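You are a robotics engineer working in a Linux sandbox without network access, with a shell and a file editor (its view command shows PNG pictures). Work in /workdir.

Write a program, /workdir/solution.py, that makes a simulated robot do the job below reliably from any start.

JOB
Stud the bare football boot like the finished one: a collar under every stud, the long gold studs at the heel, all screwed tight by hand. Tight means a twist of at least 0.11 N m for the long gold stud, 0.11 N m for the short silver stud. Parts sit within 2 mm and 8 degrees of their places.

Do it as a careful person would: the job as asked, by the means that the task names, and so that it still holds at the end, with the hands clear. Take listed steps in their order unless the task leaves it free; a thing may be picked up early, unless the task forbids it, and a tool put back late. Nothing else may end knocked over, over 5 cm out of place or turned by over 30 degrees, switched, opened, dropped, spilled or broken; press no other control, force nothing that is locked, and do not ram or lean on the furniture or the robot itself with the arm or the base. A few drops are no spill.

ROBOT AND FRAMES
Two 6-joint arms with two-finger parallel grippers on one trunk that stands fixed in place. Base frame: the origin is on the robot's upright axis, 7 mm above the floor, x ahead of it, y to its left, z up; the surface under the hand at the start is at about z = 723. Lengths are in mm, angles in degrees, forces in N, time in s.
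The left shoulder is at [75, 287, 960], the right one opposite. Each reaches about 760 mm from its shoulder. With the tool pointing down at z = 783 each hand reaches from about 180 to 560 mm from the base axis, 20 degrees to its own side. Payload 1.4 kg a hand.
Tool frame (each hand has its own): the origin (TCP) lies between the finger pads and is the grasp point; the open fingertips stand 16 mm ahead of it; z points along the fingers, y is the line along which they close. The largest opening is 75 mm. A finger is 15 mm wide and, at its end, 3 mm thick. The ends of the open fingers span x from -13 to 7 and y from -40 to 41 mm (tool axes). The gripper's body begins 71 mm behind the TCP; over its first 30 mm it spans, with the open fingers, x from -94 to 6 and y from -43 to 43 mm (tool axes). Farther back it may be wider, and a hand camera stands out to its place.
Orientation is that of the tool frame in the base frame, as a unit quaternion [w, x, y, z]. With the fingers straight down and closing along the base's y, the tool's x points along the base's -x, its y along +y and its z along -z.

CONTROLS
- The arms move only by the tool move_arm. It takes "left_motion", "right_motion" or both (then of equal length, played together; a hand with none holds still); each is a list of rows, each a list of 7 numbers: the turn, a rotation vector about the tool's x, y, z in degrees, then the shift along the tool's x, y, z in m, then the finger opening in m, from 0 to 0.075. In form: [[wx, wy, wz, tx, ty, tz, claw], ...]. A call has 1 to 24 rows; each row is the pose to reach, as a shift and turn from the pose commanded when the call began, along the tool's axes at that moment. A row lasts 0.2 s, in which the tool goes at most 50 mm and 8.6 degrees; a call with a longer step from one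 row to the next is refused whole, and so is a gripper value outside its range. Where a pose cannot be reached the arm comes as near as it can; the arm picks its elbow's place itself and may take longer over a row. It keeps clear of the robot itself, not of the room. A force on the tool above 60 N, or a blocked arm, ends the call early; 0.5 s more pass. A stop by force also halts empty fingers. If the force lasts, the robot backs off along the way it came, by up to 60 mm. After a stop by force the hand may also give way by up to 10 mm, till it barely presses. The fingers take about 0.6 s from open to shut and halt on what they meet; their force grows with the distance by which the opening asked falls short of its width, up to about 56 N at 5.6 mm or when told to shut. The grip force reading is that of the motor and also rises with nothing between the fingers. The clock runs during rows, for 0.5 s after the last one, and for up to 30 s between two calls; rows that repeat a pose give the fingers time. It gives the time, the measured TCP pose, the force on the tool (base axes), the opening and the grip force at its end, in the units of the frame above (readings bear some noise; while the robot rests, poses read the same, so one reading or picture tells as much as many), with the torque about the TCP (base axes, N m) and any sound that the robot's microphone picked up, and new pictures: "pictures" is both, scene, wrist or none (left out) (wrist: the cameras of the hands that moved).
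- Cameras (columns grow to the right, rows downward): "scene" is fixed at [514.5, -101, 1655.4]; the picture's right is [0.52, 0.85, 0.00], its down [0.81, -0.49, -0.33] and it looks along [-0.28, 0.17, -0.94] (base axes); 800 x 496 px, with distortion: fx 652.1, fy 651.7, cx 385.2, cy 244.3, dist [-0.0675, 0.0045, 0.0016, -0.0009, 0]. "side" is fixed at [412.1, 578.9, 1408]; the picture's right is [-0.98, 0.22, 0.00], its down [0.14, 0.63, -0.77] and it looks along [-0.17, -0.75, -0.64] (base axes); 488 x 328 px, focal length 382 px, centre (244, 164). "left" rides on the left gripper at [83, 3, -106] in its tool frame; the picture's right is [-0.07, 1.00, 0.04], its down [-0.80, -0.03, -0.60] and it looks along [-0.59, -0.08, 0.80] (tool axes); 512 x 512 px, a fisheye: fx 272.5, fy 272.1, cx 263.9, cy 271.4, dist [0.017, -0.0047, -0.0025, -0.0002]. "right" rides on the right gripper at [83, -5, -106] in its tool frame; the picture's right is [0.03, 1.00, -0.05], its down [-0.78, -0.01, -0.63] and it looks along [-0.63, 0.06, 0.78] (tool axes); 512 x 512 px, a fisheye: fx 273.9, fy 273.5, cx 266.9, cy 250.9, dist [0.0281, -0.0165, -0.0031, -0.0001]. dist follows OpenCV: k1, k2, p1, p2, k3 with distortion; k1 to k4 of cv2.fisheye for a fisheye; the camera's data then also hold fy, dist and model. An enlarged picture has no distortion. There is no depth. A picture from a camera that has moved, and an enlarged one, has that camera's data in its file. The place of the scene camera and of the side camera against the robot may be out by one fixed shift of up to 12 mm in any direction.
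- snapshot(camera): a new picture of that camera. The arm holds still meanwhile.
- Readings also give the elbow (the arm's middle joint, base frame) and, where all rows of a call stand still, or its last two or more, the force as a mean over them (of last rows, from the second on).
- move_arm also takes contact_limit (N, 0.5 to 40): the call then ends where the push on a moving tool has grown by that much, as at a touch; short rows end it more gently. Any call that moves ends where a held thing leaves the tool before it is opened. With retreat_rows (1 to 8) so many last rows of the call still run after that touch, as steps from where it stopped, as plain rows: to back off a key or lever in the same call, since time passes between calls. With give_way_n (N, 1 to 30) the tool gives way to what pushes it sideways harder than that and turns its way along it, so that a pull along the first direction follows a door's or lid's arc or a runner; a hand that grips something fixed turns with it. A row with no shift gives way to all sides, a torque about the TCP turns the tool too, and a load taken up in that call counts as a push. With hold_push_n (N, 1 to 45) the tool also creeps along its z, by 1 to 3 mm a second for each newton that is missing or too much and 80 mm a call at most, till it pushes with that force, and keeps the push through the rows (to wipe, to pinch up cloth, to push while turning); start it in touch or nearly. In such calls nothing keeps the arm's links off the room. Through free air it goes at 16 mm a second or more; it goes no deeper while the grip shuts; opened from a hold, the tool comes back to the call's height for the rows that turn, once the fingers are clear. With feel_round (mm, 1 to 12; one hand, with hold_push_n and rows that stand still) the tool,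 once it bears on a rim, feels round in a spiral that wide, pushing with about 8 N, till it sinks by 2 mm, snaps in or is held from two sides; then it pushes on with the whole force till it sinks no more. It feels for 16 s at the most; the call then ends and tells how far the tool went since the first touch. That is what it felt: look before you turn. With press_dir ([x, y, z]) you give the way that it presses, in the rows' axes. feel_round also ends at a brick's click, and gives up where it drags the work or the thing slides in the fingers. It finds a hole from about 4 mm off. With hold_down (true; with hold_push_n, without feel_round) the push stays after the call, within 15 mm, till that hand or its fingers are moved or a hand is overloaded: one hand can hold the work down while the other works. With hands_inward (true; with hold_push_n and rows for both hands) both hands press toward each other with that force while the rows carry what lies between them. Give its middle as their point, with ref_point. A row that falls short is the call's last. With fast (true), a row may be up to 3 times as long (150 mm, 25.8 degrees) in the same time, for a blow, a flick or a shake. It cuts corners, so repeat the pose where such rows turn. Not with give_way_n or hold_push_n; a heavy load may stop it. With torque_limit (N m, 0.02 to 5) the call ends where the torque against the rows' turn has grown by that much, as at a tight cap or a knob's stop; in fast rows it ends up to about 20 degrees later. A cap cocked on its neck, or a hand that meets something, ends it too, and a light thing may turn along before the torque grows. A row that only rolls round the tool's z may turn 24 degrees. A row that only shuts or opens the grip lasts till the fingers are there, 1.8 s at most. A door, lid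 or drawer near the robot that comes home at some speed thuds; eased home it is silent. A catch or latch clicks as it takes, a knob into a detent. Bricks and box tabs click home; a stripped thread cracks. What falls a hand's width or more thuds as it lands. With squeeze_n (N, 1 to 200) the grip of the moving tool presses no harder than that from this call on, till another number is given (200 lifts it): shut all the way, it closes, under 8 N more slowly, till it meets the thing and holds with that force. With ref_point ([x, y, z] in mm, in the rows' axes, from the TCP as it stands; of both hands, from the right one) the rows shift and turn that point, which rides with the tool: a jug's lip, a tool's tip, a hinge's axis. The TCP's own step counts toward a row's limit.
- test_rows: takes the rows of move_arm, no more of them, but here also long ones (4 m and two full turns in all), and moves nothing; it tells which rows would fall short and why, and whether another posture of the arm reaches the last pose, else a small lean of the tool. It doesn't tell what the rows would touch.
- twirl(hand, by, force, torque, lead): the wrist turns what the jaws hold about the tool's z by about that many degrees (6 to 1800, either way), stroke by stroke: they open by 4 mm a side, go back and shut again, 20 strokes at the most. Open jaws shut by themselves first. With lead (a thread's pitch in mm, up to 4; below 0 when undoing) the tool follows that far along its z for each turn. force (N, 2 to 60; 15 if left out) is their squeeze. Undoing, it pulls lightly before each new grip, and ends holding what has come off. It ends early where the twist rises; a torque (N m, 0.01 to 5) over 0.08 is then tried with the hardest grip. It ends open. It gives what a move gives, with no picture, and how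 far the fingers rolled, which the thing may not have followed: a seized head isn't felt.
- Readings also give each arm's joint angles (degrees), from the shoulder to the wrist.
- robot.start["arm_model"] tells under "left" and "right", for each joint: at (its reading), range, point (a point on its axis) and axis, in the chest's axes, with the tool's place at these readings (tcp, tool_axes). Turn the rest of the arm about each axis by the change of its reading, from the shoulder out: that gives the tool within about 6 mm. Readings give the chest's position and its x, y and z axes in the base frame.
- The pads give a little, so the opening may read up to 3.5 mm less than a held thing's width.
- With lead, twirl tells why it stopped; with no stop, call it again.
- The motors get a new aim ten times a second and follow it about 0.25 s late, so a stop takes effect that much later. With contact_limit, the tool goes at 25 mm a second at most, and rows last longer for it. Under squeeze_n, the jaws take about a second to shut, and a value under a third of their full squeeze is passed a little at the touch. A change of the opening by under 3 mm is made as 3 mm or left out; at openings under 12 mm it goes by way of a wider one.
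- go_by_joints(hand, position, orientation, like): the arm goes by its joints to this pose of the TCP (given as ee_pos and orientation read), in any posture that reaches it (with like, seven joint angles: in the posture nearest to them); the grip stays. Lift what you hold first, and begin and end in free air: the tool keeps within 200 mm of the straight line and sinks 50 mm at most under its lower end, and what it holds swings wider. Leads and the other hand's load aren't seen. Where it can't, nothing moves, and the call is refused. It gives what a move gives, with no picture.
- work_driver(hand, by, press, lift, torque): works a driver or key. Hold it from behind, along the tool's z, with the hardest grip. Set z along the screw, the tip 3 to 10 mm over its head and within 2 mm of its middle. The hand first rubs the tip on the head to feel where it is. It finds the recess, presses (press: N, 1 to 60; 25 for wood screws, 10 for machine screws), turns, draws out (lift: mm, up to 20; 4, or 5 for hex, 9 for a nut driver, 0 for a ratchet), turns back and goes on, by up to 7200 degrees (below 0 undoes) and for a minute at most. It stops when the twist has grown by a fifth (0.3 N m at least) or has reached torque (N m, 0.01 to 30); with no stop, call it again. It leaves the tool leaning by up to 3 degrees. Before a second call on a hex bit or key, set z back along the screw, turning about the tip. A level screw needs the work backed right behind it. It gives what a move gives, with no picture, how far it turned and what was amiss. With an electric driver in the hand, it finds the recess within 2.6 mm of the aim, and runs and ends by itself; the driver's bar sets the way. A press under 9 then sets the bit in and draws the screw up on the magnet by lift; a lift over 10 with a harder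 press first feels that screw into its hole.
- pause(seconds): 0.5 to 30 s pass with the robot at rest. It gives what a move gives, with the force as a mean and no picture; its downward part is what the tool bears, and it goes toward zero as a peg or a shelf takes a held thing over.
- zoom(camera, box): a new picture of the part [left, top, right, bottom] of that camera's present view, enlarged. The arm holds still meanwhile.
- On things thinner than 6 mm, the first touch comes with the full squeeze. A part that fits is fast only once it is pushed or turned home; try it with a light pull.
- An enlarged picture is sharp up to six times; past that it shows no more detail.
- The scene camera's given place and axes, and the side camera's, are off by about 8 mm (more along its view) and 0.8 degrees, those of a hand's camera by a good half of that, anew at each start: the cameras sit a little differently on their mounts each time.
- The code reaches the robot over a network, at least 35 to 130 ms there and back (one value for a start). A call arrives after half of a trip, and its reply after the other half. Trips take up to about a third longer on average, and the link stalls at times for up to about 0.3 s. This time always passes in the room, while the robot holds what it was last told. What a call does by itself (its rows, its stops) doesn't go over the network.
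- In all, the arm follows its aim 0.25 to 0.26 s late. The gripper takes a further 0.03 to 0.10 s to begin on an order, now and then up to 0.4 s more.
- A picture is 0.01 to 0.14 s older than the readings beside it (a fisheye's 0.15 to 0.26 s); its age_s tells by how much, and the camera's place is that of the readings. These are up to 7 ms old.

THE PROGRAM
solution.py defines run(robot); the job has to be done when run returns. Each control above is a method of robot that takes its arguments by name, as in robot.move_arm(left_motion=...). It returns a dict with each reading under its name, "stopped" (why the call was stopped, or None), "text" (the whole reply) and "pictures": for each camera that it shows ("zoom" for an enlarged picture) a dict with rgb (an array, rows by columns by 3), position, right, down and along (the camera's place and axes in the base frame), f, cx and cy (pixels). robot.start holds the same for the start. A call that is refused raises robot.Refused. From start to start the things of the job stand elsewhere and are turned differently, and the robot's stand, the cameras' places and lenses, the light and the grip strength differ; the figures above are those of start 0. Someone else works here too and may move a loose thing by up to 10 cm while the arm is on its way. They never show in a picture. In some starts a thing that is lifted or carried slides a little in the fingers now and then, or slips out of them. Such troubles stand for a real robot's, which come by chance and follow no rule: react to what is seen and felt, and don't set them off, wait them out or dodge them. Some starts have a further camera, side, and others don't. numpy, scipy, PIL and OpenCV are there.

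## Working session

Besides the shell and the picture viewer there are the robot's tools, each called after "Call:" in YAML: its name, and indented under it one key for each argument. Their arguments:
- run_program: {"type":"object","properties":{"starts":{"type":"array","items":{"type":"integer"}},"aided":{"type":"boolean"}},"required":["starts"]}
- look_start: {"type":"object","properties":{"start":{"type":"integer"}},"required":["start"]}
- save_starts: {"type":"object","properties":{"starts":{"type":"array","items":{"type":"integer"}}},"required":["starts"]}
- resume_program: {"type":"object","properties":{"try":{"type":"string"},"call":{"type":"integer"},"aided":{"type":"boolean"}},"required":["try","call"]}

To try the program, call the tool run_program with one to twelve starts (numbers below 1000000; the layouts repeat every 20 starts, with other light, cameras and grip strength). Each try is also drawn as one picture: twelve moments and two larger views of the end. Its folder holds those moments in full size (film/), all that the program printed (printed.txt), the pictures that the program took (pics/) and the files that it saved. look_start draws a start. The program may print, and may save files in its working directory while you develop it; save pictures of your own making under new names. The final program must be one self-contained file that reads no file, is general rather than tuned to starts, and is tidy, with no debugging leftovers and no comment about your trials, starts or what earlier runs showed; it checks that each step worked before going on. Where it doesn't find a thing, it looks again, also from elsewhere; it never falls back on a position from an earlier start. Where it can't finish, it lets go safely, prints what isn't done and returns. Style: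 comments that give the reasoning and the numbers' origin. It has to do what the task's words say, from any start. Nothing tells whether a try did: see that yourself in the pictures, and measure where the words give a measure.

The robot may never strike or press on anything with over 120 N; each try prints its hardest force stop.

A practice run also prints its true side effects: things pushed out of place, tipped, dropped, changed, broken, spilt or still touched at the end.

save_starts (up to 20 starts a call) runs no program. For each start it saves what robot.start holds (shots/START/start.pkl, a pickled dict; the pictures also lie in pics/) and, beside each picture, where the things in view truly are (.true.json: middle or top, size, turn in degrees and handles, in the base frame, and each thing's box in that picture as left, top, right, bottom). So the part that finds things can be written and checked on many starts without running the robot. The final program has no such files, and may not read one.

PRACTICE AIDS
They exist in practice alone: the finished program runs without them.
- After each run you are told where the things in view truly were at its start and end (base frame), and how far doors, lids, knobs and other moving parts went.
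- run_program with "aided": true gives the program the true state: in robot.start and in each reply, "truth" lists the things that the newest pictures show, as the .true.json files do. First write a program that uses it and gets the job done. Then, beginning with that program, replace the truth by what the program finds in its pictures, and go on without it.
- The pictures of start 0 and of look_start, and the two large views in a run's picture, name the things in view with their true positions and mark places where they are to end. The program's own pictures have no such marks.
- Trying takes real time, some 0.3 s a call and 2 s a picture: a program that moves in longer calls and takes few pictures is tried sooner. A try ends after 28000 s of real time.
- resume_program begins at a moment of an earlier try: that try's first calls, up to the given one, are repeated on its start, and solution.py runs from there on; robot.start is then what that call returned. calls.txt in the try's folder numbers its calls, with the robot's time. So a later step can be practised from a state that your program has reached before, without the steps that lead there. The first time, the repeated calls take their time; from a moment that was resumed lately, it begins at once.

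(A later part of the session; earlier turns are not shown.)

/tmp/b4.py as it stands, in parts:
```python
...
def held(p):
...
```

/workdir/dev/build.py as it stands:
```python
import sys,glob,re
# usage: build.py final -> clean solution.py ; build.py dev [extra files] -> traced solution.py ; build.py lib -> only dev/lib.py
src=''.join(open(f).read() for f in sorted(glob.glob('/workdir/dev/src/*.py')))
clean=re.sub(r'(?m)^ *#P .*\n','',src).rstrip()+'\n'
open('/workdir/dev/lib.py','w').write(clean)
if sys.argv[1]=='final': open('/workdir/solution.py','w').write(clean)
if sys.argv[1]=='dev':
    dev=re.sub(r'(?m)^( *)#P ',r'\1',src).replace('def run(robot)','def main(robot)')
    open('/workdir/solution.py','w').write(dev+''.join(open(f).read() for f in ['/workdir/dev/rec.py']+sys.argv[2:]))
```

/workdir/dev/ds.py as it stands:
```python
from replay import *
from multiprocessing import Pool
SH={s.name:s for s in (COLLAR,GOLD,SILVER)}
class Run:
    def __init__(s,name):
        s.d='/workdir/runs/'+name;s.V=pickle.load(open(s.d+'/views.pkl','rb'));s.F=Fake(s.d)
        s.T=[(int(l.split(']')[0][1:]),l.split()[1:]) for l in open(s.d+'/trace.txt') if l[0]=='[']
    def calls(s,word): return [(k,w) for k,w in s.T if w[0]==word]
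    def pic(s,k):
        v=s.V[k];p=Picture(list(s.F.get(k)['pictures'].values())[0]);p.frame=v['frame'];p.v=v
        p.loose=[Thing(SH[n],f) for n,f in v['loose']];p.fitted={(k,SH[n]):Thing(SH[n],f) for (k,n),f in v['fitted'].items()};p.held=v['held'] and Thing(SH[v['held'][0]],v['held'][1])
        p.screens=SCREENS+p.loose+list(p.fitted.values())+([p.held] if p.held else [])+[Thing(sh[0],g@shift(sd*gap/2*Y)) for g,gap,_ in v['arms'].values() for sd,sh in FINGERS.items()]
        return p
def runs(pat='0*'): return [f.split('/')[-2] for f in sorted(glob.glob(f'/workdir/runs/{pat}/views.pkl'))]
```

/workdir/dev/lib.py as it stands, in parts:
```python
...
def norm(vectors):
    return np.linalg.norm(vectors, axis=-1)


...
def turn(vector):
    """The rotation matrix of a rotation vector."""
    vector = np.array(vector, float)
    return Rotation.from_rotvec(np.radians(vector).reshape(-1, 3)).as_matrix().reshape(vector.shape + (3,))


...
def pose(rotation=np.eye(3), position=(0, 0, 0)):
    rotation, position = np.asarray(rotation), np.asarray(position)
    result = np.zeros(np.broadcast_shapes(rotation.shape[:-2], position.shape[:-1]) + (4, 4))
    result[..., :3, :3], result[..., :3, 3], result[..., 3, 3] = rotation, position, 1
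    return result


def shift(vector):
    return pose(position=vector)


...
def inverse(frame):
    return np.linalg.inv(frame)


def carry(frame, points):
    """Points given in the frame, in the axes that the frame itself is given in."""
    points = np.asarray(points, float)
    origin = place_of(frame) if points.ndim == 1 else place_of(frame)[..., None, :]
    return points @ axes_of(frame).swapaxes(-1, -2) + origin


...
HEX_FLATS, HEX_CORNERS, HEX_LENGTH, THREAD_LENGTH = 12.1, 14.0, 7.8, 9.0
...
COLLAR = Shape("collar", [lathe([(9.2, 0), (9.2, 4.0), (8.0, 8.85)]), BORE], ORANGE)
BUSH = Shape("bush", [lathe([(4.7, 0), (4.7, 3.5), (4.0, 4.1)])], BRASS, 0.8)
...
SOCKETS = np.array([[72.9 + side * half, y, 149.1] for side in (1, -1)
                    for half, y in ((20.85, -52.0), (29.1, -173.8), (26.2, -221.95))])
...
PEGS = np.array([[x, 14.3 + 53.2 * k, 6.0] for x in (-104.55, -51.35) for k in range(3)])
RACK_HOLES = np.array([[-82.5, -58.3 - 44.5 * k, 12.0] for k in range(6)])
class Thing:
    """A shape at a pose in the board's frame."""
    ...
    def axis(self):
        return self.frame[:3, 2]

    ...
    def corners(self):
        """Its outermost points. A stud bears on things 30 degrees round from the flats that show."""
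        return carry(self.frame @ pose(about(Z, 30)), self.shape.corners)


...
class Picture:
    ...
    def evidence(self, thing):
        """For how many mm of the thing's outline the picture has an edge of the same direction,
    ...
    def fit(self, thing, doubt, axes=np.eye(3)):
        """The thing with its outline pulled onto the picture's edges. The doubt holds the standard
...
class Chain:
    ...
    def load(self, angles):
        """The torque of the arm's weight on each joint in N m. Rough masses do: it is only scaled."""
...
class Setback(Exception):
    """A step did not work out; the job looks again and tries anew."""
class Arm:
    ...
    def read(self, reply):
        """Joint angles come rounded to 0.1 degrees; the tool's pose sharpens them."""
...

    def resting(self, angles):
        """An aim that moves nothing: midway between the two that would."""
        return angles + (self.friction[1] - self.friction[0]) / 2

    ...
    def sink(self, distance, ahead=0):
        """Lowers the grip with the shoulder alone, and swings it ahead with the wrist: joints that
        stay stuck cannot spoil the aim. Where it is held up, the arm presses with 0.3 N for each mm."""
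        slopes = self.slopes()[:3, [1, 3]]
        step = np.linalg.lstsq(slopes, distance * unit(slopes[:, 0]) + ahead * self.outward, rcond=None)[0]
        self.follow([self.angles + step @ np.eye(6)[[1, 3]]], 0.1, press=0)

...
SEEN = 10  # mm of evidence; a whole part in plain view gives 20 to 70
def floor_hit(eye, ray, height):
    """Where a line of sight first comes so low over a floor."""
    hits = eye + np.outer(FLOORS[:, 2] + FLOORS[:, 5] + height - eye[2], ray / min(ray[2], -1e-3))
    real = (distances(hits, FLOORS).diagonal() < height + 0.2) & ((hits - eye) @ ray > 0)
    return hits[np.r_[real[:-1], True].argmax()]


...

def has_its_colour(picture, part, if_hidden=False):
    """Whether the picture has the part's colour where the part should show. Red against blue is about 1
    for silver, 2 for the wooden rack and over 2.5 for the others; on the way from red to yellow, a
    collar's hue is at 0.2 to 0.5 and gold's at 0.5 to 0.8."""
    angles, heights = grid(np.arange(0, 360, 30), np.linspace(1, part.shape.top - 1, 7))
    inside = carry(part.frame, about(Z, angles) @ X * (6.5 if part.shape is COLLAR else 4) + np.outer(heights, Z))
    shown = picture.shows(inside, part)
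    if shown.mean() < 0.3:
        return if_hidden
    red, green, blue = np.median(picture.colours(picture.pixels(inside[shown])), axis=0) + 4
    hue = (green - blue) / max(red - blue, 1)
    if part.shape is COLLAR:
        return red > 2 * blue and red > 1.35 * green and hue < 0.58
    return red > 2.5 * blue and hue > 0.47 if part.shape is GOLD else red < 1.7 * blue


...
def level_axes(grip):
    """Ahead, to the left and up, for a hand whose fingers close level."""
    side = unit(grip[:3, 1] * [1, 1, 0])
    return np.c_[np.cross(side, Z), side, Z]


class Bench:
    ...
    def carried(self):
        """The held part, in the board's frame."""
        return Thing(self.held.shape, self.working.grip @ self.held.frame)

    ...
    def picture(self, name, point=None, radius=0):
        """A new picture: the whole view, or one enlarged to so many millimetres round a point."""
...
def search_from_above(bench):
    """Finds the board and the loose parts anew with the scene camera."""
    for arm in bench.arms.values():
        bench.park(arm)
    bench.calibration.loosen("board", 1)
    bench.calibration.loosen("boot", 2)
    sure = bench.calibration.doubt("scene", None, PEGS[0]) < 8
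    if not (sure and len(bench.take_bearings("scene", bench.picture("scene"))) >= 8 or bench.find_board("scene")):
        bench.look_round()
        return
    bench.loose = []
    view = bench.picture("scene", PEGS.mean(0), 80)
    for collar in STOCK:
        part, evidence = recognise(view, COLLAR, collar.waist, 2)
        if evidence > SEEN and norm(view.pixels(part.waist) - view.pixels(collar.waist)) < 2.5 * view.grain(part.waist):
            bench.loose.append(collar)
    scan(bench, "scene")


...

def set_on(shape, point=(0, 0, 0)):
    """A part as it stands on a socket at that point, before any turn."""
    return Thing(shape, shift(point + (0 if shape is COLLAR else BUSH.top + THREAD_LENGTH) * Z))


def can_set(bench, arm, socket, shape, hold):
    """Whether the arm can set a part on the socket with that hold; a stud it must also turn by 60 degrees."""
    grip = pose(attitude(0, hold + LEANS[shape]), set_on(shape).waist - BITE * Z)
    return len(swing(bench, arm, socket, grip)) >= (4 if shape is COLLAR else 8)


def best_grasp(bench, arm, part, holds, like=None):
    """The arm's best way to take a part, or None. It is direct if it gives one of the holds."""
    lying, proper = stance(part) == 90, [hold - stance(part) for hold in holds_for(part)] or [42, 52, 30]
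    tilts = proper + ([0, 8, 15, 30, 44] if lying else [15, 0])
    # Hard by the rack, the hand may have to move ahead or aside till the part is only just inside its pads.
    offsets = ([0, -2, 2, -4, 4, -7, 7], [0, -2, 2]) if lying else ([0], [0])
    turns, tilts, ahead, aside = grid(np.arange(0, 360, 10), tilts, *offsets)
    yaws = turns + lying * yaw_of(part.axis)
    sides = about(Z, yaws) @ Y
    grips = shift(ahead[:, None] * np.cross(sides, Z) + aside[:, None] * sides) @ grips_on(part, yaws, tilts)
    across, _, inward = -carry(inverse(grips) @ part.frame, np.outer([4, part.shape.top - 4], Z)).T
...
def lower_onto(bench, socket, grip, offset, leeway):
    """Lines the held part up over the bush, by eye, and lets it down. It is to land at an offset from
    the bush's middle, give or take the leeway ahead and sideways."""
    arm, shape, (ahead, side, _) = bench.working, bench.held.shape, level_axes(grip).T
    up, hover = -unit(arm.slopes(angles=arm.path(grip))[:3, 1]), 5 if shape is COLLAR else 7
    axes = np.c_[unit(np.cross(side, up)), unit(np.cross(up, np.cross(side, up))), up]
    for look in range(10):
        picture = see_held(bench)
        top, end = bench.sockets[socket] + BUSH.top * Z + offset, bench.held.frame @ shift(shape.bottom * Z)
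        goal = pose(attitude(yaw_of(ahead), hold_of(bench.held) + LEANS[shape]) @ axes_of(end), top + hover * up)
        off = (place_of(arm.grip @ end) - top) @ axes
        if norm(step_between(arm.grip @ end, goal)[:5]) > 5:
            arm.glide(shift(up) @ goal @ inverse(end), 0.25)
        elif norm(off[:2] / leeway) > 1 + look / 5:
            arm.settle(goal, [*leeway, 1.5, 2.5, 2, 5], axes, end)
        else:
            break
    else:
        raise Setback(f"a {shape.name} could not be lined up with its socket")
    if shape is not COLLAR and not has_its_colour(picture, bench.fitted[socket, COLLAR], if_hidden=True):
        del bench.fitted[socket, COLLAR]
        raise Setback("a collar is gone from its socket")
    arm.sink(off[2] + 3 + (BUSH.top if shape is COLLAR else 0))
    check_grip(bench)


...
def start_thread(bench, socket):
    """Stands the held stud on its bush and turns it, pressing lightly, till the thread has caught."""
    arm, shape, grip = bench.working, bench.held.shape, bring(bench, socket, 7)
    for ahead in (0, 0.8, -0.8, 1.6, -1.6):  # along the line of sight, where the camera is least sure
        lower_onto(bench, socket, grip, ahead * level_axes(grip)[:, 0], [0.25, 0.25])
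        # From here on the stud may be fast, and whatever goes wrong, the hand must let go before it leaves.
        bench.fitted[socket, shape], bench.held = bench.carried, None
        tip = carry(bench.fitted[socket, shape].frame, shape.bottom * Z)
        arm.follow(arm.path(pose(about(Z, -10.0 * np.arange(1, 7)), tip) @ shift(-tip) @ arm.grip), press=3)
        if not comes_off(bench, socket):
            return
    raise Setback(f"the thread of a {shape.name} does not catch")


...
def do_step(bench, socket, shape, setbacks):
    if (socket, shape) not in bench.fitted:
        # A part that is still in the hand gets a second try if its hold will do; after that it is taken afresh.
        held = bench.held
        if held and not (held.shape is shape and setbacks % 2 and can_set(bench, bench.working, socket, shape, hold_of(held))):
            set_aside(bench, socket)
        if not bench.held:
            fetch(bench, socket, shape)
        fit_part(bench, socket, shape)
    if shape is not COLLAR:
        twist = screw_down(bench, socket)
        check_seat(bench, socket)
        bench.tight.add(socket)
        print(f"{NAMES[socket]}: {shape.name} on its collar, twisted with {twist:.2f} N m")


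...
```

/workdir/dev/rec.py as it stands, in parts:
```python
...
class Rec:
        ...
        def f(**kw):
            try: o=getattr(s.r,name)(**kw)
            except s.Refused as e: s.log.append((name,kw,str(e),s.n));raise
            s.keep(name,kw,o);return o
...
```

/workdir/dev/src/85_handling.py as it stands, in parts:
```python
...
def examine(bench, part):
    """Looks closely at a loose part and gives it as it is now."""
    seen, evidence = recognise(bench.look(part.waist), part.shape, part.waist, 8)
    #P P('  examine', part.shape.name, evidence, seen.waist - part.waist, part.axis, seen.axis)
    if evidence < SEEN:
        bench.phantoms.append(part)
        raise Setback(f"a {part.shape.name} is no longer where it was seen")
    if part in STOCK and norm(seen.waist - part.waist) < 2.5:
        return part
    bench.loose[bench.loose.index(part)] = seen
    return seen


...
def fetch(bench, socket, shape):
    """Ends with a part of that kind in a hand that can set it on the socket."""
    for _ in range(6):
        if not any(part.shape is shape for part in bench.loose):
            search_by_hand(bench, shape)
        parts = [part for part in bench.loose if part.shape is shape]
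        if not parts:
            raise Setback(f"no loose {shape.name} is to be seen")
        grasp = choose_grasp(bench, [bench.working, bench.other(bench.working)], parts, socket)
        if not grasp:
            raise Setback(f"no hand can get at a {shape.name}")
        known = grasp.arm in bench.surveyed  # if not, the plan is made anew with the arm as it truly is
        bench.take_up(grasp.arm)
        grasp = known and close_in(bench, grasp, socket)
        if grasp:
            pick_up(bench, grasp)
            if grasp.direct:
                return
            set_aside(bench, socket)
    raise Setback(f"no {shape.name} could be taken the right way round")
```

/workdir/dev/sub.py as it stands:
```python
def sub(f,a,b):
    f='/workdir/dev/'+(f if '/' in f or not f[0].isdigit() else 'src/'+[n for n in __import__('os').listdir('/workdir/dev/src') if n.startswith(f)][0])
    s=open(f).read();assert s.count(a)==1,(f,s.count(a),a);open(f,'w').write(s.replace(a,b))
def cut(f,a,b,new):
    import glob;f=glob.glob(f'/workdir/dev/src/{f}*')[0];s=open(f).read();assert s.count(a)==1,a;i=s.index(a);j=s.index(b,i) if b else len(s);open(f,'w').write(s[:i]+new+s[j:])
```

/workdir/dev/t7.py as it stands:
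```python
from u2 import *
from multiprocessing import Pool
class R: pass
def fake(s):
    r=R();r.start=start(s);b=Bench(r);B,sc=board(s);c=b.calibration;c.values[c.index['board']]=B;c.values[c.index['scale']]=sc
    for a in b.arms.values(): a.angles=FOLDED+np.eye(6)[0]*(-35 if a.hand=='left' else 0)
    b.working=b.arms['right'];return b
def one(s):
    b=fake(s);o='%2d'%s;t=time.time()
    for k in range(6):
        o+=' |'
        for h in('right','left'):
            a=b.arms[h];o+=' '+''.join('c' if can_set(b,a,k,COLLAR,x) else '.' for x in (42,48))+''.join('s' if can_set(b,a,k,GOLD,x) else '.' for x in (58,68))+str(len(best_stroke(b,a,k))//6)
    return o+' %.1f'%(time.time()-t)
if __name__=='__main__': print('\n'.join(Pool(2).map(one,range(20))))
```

```bash
cd /workdir && dev/py dev/replay.py 019_start37 3 440 1934 1945 1946; dev/tr 019_start37 1944 1947; dev/tr 019_start37 1960 2226 'look|view|settle|resting|off|grasp' | cut -c1-140; dev/py - <<'E'
import pickle
L=pickle.load(open('/workdir/runs/019_start37/log.pkl','rb'))
for k in (1944,1947,1948): print(k,L[k][2]['left_grip_width'],L[k][2]['left_ee_pos'],L[k][2]['left_joint angles'])
E
```

```text
[1944] settle 5 [.15 -.05 .38 -1.31 -.4 1.01]
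[1945] look 3 missing 0 [-.01 -.15 -.06] boot [-1.65 1.51 -.87]
[1946] held [24.1 20.91 19.04] [.1 -.01 .01 .02 -.07] gap 12.83
[1946] off [-.06 -.23 6.61]
[1947] down [-.11 -.99 3.58]
[1971] stroke left 7 42.00 -23.81
[1996] fitted short -12.15 [-.12 2.25 11.45] [2.54 -.67] free [1.26 2.34 11.05]
[1999] closed .00 height 16.68 False 2851.90
[1999] SETBACK a short silver stud is not on its socket
[1999] STEP 5 short silver stud time 2317.50
[2021] found scene short silver stud [78.25 -287.21 8.6] [-.01 .01 -1.] 27.85
[2025] examine short silver stud 47.30 [1.05 -1.23 -.82] [-.01 .01 -1.] [-. -. -1.]
[2040] closed 12.12 21.60 [-.69 -.41 -.07 -.18 .35 .07]
[2041] aside [-35. -220. 8.81] -80.00
[2054] examine short silver stud 35.10 [-1.95 -.38 -3.36] [-.16 .99 -.01] [-.17 .99 .01]
[2066] closed 12.83 18.60 [-1.33 -.96 .03 .49 -.04 -.01]
[2067] bring 5 short silver stud hold 63.48 run 15 corner [-.62 . 12.88]
[2071] held [48.6 40.46 40.46] [.17 -.01 -.32 3.65 -.39] gap 12.83
[2074] held [27. 37.4 39.48] [-.27 -.01 .01 .05 .05] gap 12.83
[2090] held [40.95 34.94 35.06] [-.21 .01 -.02 -.01 .08] gap 12.83
[2091] down [4.7 -2.91 7.97]
[2092] turned [-.39 6.13 -4.63] 12.83
[2093] pull [-.99 .32 8.27 .1 -.19 .19] 12.83
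[2095] held [-17.4 -12.03 -9.18] [.38 -3.41 1.62 .87 -6.79] gap 12.83
[2095] trouble the short silver stud no longer sits well in the fingers
[2095] SETBACK the short silver stud no longer sits well in the fingers
[2095] STEP 5 short silver stud time 2980.00
[2116] bring 5 short silver stud hold 60.44 run 15 corner [-6.74 . .94]
[2119] held [-8.6 -9.56 -9.61] [-2.18 3.51 1.08 -2.83 -2.03] gap 12.83
[2119] trouble the short silver stud no longer sits well in the fingers
[2119] SETBACK the short silver stud no longer sits well in the fingers
[2119] STEP 5 short silver stud time 2993.30
[2140] aside [-147. -380. 5.54] .00
[2153] examine short silver stud .00 [. . 4.] [1. -. .] [. . 1.]
[2153] SETBACK a short silver stud is no longer where it was seen
[2153] STEP 5 short silver stud time 3021.90
[2174] found scene short silver stud [-144.49 -385.9 -2.57] [1. -.07 .01] 30.55
[2177] examine short silver stud 41.70 [.05 -1.37 .11] [1. -.07 .01] [1. -.07 .]
[2194] closed 12.83 18.60 [-.21 -.26 .23 .43 .62 .11]
[2195] bring 5 short silver stud hold 57.35 run 17 corner [-1.84 . 13.41]
[2199] held [37.7 32.34 32.64] [-.19 .03 .13 .72 -.81] gap 12.83
[2202] held [30.55 26.69 26.39] [.21 -.05 -.05 -.03 .1] gap 12.83
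[2215] held [34.7 29.79 29.79] [-.2 .04 .05 -.04 -.19] gap 12.83
[2226] held [32.2 26.95 26.95] [-.02 -.01 -. . .03] gap 12.83
[2226] trouble a collar is gone from its socket
[2226] SETBACK a collar is gone from its socket
1944 12.7 [466.9, -107.2, 933.0] [54.4, 44.6, 0.0, 66.0, 29.4, 133.8, 41.1]
1947 12.7 [466.5, -107.3, 930.0] [54.5, 44.9, 0.0, 66.0, 29.3, 133.8, 41.1]
1948 2.4 [468.2, -98.4, 922.5] [52.9, 40.6, 0.0, 75.9, 19.1, 128.5, 31.7]
```

View /tmp/m.png

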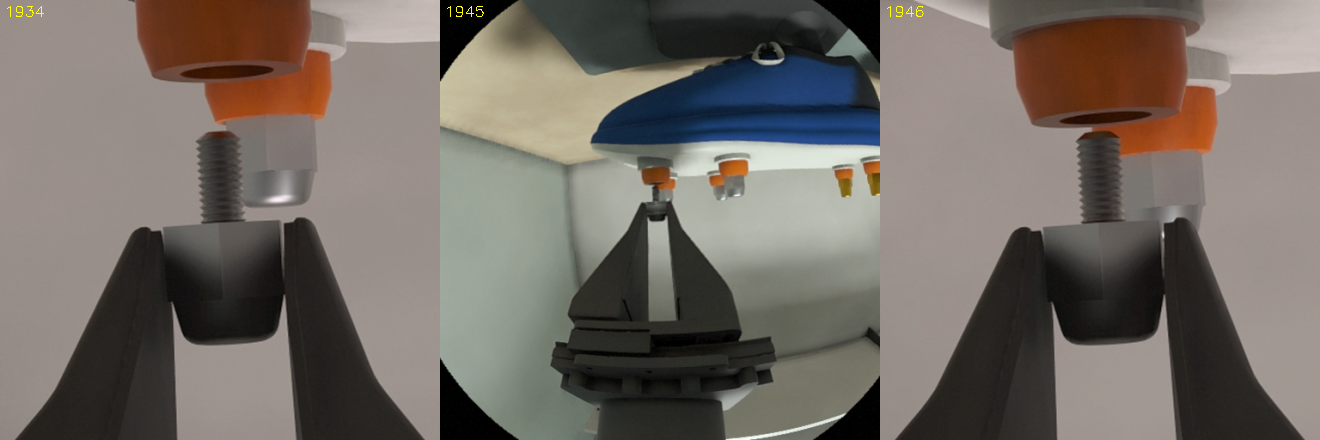

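```bash
cd /workdir && cat > /tmp/b8.py <<'E'
from ds import *
import re
def one(n):
    R=Run(n);out=[];L=open(R.d+'/trace.txt').read().split('\n')
    num=lambda l:np.array(re.search(r'\] .*?\[(.*?)\]',l).group(1).split(),float)
    for i,l in enumerate(L):
        if ' down [' not in l: continue
        k=int(l[1:].split(']')[0])-1
        if k not in R.V or R.V[k]['held'][0]=='collar': continue
        p=R.pic(k);part=Thing(p.held.shape,p.frame@inverse(p.v['before'])@p.held.frame);g=p.v['arms'][p.v['working']][0];A=level_axes(g)
        c=min((t for t in p.fitted.values() if t.shape is COLLAR),key=lambda t:norm(t.waist-part.waist));f=p.fit(c,[5,1,1,1,1,1],A);f=p.fit(f,[5,1,1,1,1,1],A);s=p.fit(part,[5,.5,1,1,1,3],A)
        pull=[num(x)[2] for x in L[i:i+3] if ' pull ' in x]
        out.append('%s %d %s hold %.0f collar %s ev %.0f stud %.1f down %s %s'%(n[-2:],k,p.v['working'][0],np.degrees(np.arcsin(-g[2,0])),((f.waist-c.waist)@A).round(1),p.evidence(f),(s.waist-part.waist)@A[:,0],num(l).round(1),'ok' if pull and pull[0]<4 else 'MISS'))
    return out
for o in Pool(2).map(one,runs('01*'),1):
    for l in o: print(re.sub(' +',' ',l))
L=pickle.load(open('/workdir/runs/019_start37/log.pkl','rb'))
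for k in (2088,2091,2092): print(k,L[k][2]['left_grip_width'],L[k][2]['left_ee_pos'],L[k][2]['left_joint angles'],L[k][2]['left_contact_force'])
E
timeout 500 dev/py /tmp/b8.py
```

```text
20 375 r hold 58 collar [-0.7 -0.1 0.1] ev 41 stud 0.1 down [ 0.8 -0. -0.1] ok
20 652 r hold 58 collar [-0.4 0.1 0.1] ev 33 stud -0.1 down [ 0.4 -0. 0.2] ok
20 855 r hold 57 collar [-0.3 0.4 0. ] ev 36 stud 0.2 down [-0.1 0.6 0.4] ok
20 1101 r hold 57 collar [-1. 0.1 0.1] ev 51 stud 0.1 down [-0.4 -0.5 -0.1] ok
20 1316 r hold 57 collar [ 2.2 -0.5 -0.1] ev 36 stud -0.0 down [1.5 0.6 0.1] ok
20 1548 r hold 56 collar [ 1.4 -0.7 -0.1] ev 47 stud 0.0 down [ 0.2 -0.6 -0.2] ok
23 370 r hold 58 collar [-0.1 -0. 0.1] ev 51 stud -0.1 down [ 0.5 0.5 -0.8] ok
23 518 r hold 42 collar [ 0.5 0.2 -0.3] ev 51 stud -0.1 down [-1. 0.1 -0.6] ok
23 699 r hold 58 collar [-0.5 0. 0.2] ev 48 stud -0.0 down [-0. 0.3 -0.8] ok
23 931 r hold 70 collar [ 0.3 0. -0.6] ev 9 stud 0.0 down [ 0.3 0.3 -1.2] ok
23 1110 r hold 30 collar [ 0.9 0.3 -0.5] ev 50 stud 0.0 down [-0.3 0.8 -0.7] ok
23 1290 r hold 57 collar [ 1.6 -0. -0.2] ev 51 stud 0.2 down [ 0.4 -0.2 -0.7] ok
25 435 r hold 57 collar [-0.4 0. 0.2] ev 54 stud -0.9 down [-0.1 0.9 -1.5] ok
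25 600 r hold 56 collar [-0.1 0.1 0.1] ev 43 stud 0.1 down [-0. 0.8 -1.2] ok
25 948 r hold 57 collar [-3.2 -0.1 0.6] ev 45 stud 0.2 down [ 1.8 -1.1 4.1] MISS
25 983 r hold 57 collar [-2.9 -0. 0.4] ev 52 stud -0.4 down [ 2.1 -1.3 4.2] MISS
25 1023 r hold 57 collar [-2.1 -0.1 0.5] ev 52 stud -0.3 down [1. 0.1 0.7] MISS
25 1051 r hold 58 collar [-0.5 0.2 0.1] ev 52 stud -0.1 down [0.7 0.2 0.2] MISS
25 1065 r hold 58 collar [-1. -0.1 0.2] ev 51 stud -0.6 down [ 0.1 0.7 -0.8] ok
28 313 r hold 58 collar [-0.5 0. 0.1] ev 48 stud 0.0 down [ 0.6 0.2 -0. ] ok
28 517 r hold 57 collar [-0.1 0.3 0.1] ev 55 stud 0.2 down [ 0. 0.1 -0.3] ok
28 948 r hold 73 collar [-0.9 -0.1 -0.3] ev 14 stud -0.1 down [ 0.2 -0. -0. ] ok
29 383 r hold 58 collar [-0.5 0.1 0.1] ev 47 stud 0.0 down [-0. 0.1 -0.3] ok
29 586 r hold 57 collar [0.6 0.3 0. ] ev 30 stud 0.3 down [-0.1 0.2 -0.3] ok
29 793 r hold 59 collar [-2.1 0.2 -0. ] ev 41 stud -0.0 down [-0.2 -0.5 0.2] ok
29 995 r hold 58 collar [-1.1 0. 0.1] ev 59 stud -0.1 down [0.4 1. 0.2] ok
29 1187 r hold 55 collar [ 0. 0.1 -0. ] ev 37 stud 0.4 down [0.6 0.4 0.2] ok
30 369 r hold 45 collar [-0. 0.1 0. ] ev 48 stud 0.2 down [ 0.3 -0.2 0.6] ok
30 587 r hold 41 collar [ 0. 0.5 -0.1] ev 47 stud -0.1 down [-0.1 0.7 -1.2] ok
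35 1120 l hold 73 collar [ 2.7 -0.7 0.4] ev -0 stud 0.1 down [0.6 0.4 0.5] ok
35 1518 l hold 63 collar [ 1.1 -0.1 -0.1] ev 57 stud 0.0 down [0.1 0. 0.7] ok
35 1849 r hold 41 collar [ 0.8 0. -0.4] ev 50 stud 0.0 down [0. 0.3 0.5] ok
35 2181 r hold 56 collar [-0.5 0.1 0.2] ev 51 stud -0.2 down [-0.6 0.1 1.4] ok
35 2473 r hold 56 collar [ 1.3 0.1 -0.1] ev 46 stud -0.0 down [-0. 0.9 0.1] ok
35 2723 r hold 57 collar [ 0.9 0.2 -0.1] ev 49 stud -0.1 down [ 0. -0.5 0.1] ok
37 554 r hold 58 collar [-0.6 -0.1 0.2] ev 37 stud -0.2 down [ 0.7 0.5 -0.4] ok
37 914 r hold 58 collar [-0. 0. 0.2] ev 33 stud 0.1 down [ 0. 0.6 -0.8] ok
37 1195 r hold 42 collar [-0.2 0.4 0.1] ev 41 stud -0.0 down [-0.2 -0. -0.5] ok
37 1457 r hold 58 collar [0. 0.2 0.1] ev 42 stud -0.3 down [-0.4 0.1 -0.8] ok
37 1690 l hold 58 collar [0.1 0. 0.1] ev 47 stud -0.2 down [-0. -0.2 -0.5] ok
37 1946 l hold 57 collar [ 1.4 -0. -0.1] ev 42 stud 0.1 down [-0.1 -1. 3.6] MISS
37 2090 r hold 63 collar [0. 0. 0.] ev -10 stud -0.2 down [ 4.7 -2.9 8. ] MISS
2088 30.0 [273.6, 299.7, 1059.0] [-0.1, -28.0, 0.0, 109.6, 67.9, 89.7, -0.1] [0.1, -0.1, 1.5]
2091 30.0 [273.6, 299.7, 1059.0] [-0.1, -28.0, 0.0, 109.6, 67.9, 89.7, -0.1] [0.5, -0.2, 1.7]
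2092 30.0 [273.6, 299.7, 1059.0] [-0.1, -28.0, 0.0, 109.6, 67.9, 89.7, -0.1] [0.5, -1.1, 1.9]
```

```bash
cd /workdir && cat > /tmp/e5.py <<'E'
from sub import *
sub('90','arm.sink(off[2] + 3 + (BUSH.top if shape is COLLAR else 0))','arm.sink(off[2] + (7 if shape is COLLAR else 4))')
sub('90','for ahead in (0, 0.8, -0.8, 1.6, -1.6):','for ahead in (0, 1.2, -1.2, 2.4, -2.4):')
sub('90','''[0.25, 0.25])
        # From here on the stud may be fast, and whatever goes wrong, the hand must let go before it leaves.
        bench.fitted[socket, shape], bench.held = bench.carried, None
        tip = carry(bench.fitted[socket, shape].frame, shape.bottom * Z)
''','''[0.35, 0.25])
        tip = carry(bench.carried.frame, shape.bottom * Z)
        if tip[2] > SOCKETS[0, 2] + BUSH.top + 2.2:  # it has landed on the collar
            arm.sink(-5)
            continue
        # From here on the stud may be fast, and whatever goes wrong, the hand must let go before it leaves.
        bench.fitted[socket, shape], bench.held = bench.carried, None
''')
E
dev/py /tmp/e5.py; python3 dev/build.py lib; cat dev/t8.py | head -30; python3 dev/build.py dev
```

```text
from t7 import *
import lib
def studs(s):
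    B,sc=board(s);Bi=inverse(nudge(pose(),B));out=[]
    for t in truth(s):
        if not t['name'].endswith('stud'): continue
        sh=GOLD if 'gold' in t['name'] else SILVER;R=about(Z,t['yaw']-90-B[5])@about(Y,t['tilt']);c=carry(Bi,t['centre'])/sc
        p=Thing(sh,pose(R,c-R@sh.middle))
        if t['tilt']==90: p.frame[2,3]=6.05+(0 if c[2]>2 else TABLE_Z)
        out.append((p,t['centre']))
    return out
def one(s):
    b=fake(s);S=studs(s);b.loose+=[p for p,_ in S];o=''
    for p,c in S+[(p,carry(b.calibration.on_base(pose()),p.waist)) for p in STOCK]:
        g=[best_grasp(b,b.arms[h],p,HOLDS[0]+HOLDS[90]) for h in('right','left')]
        if not any(x and x.cost<125 for x in g): o+='%2d %s %s base %s axis %.0f lean %.0f  %s\n'%(s,p.shape.name[:6],p.waist.round(),np.round(c[:2]),yaw_of(p.axis),np.degrees(np.arccos(p.axis[2])),[x and (round(x.cost),int(x.gap),round((yaw_of(level_axes(x.grip)[:,0])-yaw_of(p.axis))%360),round(np.degrees(np.arcsin(-x.grip[2,0])))) for x in g])
    return o+('' if len(S)==6 else f'{s}: {len(S)} studs\n')
if __name__=='__main__':
    if len(sys.argv)>1: lib.TRUNK[0]=box((-300,float(sys.argv[1])),(-460,460),(0,float(sys.argv[2])))
    print(''.join(Pool(2).map(one,range(20))))
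```

```bash
cd /workdir && cat > /tmp/e6.py <<'E'
from sub import *
cut('65','def resting(','def has_its_colour','''def set_on(shape, point=(0, 0, 0)):
    """A part as it stands on a socket at that point, before any turn."""
    return Thing(shape, shift(point + (0 if shape is COLLAR else BUSH.top + THREAD_LENGTH) * Z))


def on_a_socket(part):
    return norm(set_on(part.shape, SOCKETS).waist - part.waist).min() < 12


def resting(shape, rotation, eye, ray):
    """The part so turned, with its waist on a line of sight, on the floor, peg, rack or socket that is there."""
    part = Thing(shape, pose(rotation))
    waist = floor_hit(eye, ray, part.waist[2] - part.corners[:, 2].min())
    seats = np.vstack([(PEGS if shape is COLLAR else RACK_HOLES) + part.waist, set_on(shape, SOCKETS).waist])
    seated = eye + np.outer((seats[:, 2] - eye[2]) / ray[2], ray)
    if part.axis[2] > 0.9 and norm(seats - seated).min() < 6:
        waist = seated[norm(seats - seated).argmin()]
    return Thing(shape, pose(rotation, waist - part.waist))


''')
cut('80','def set_on(','def can_set','')
sub('75','''    bench.loose = []
''','''    bench.loose = [part for part in bench.loose if on_a_socket(part)
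                   and has_its_colour(bench.picture("scene", part.waist, 35), part, if_hidden=True)]
''')
sub('85','''    if evidence < SEEN:
        bench.phantoms.append(part)
''','''    if evidence < SEEN:
        bench.loose.remove(part)
        bench.phantoms.append(part)
''')
sub('85','''        if not parts:
            raise Setback(f"no loose''','''        parts = list(filter(on_a_socket, parts)) or parts  # one that was left there is in the way
        if not parts:
            raise Setback(f"no loose''')
cut('90','    if shape is not COLLAR and not has_its_colour','    arm.sink(off','''    if shape is not COLLAR:
        collar = picture.fit(bench.fitted[socket, COLLAR], [2, 1, 1, 1, 1, 1], level_axes(grip))
        if picture.evidence(collar) < -SEEN / 2 or not has_its_colour(picture, collar, if_hidden=True):
            bench.loose.append(bench.fitted.pop((socket, COLLAR)))
            raise Setback("a collar is gone from its socket")
''')
E
dev/py /tmp/e6.py; python3 dev/build.py lib; sed -i 's/HOLDS\[0\]+HOLDS\[90\]/holds_for(p)/' dev/t8.py; timeout 500 dev/py dev/t8.py; python3 dev/build.py dev
```

```text
 0 long g [-107. -110.    6.] base [311. -54.] axis -80 lean 90  [(138, 41, 80, 8), (137, 41, 80, 8)]
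 2 short  [-124. -273.    6.] base [ 226. -269.] axis -179 lean 90  [(134, 33, 160, -18), (147, 33, 60, 44)]
 4 long g [ -56. -223.    6.] base [ 395. -296.] axis -97 lean 90  [(135, 41, 100, 15), None]
 5 short  [ -52. -128.    6.] base [ 417. -254.] axis 109 lean 90  [(129, 41, 240, 15), None]
 7 long g [ -58. -107.    6.] base [ 395. -105.] axis -60 lean 90  [(132, 41, 60, 15), (134, 41, 60, 15)]
 7 short  [ -58. -174.    6.] base [ 402. -170.] axis -56 lean 90  [(138, 41, 60, 15), (162, 29, 50, 44)]
 8 long g [-104.  -88.    6.] base [307. -70.] axis -74 lean 90  [None, (148, 41, 260, 0)]
 9 short  [ -12. -156.    6.] base [ 353. -278.] axis 2 lean 90  [(138, 33, 320, 44), None]
15 short  [-112. -164.    6.] base [345. -86.] axis -85 lean 90  [(131, 41, 90, 15), (132, 41, 80, 8)]
16 long g [-110. -179.    6.] base [340. -52.] axis 114 lean 90  [(131, 41, 250, 8), (133, 41, 250, 8)]
17 long g [-107.  -84.    6.] base [315.  10.] axis -89 lean 90  [(137, 41, 90, 15), (138, 41, 90, 15)]
17 short  [ -50. -170.    6.] base [386. -65.] axis 132 lean 90  [(125, 33, 210, 30), (125, 33, 210, 30)]
19 short  [ -54. -158.    6.] base [489. -83.] axis -80 lean 90  [(127, 41, 80, 15), (135, 41, 80, 30)]
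19 short  [  -1. -164.    6.] base [543. -80.] axis 73 lean 90  [(141, 41, 280, 44), (142, 41, 280, 44)]
```

```bash
cd /workdir && dev/py -c "
from sub import *
sub('75','if evidence > SEEN and norm(view.pixels','if evidence > 3 * SEEN and norm(view.pixels')"; python3 dev/build.py dev; python3 -m pyflakes solution.py 2>/dev/null | head; python3 -c "import solution"
```

```text
(no output)
```

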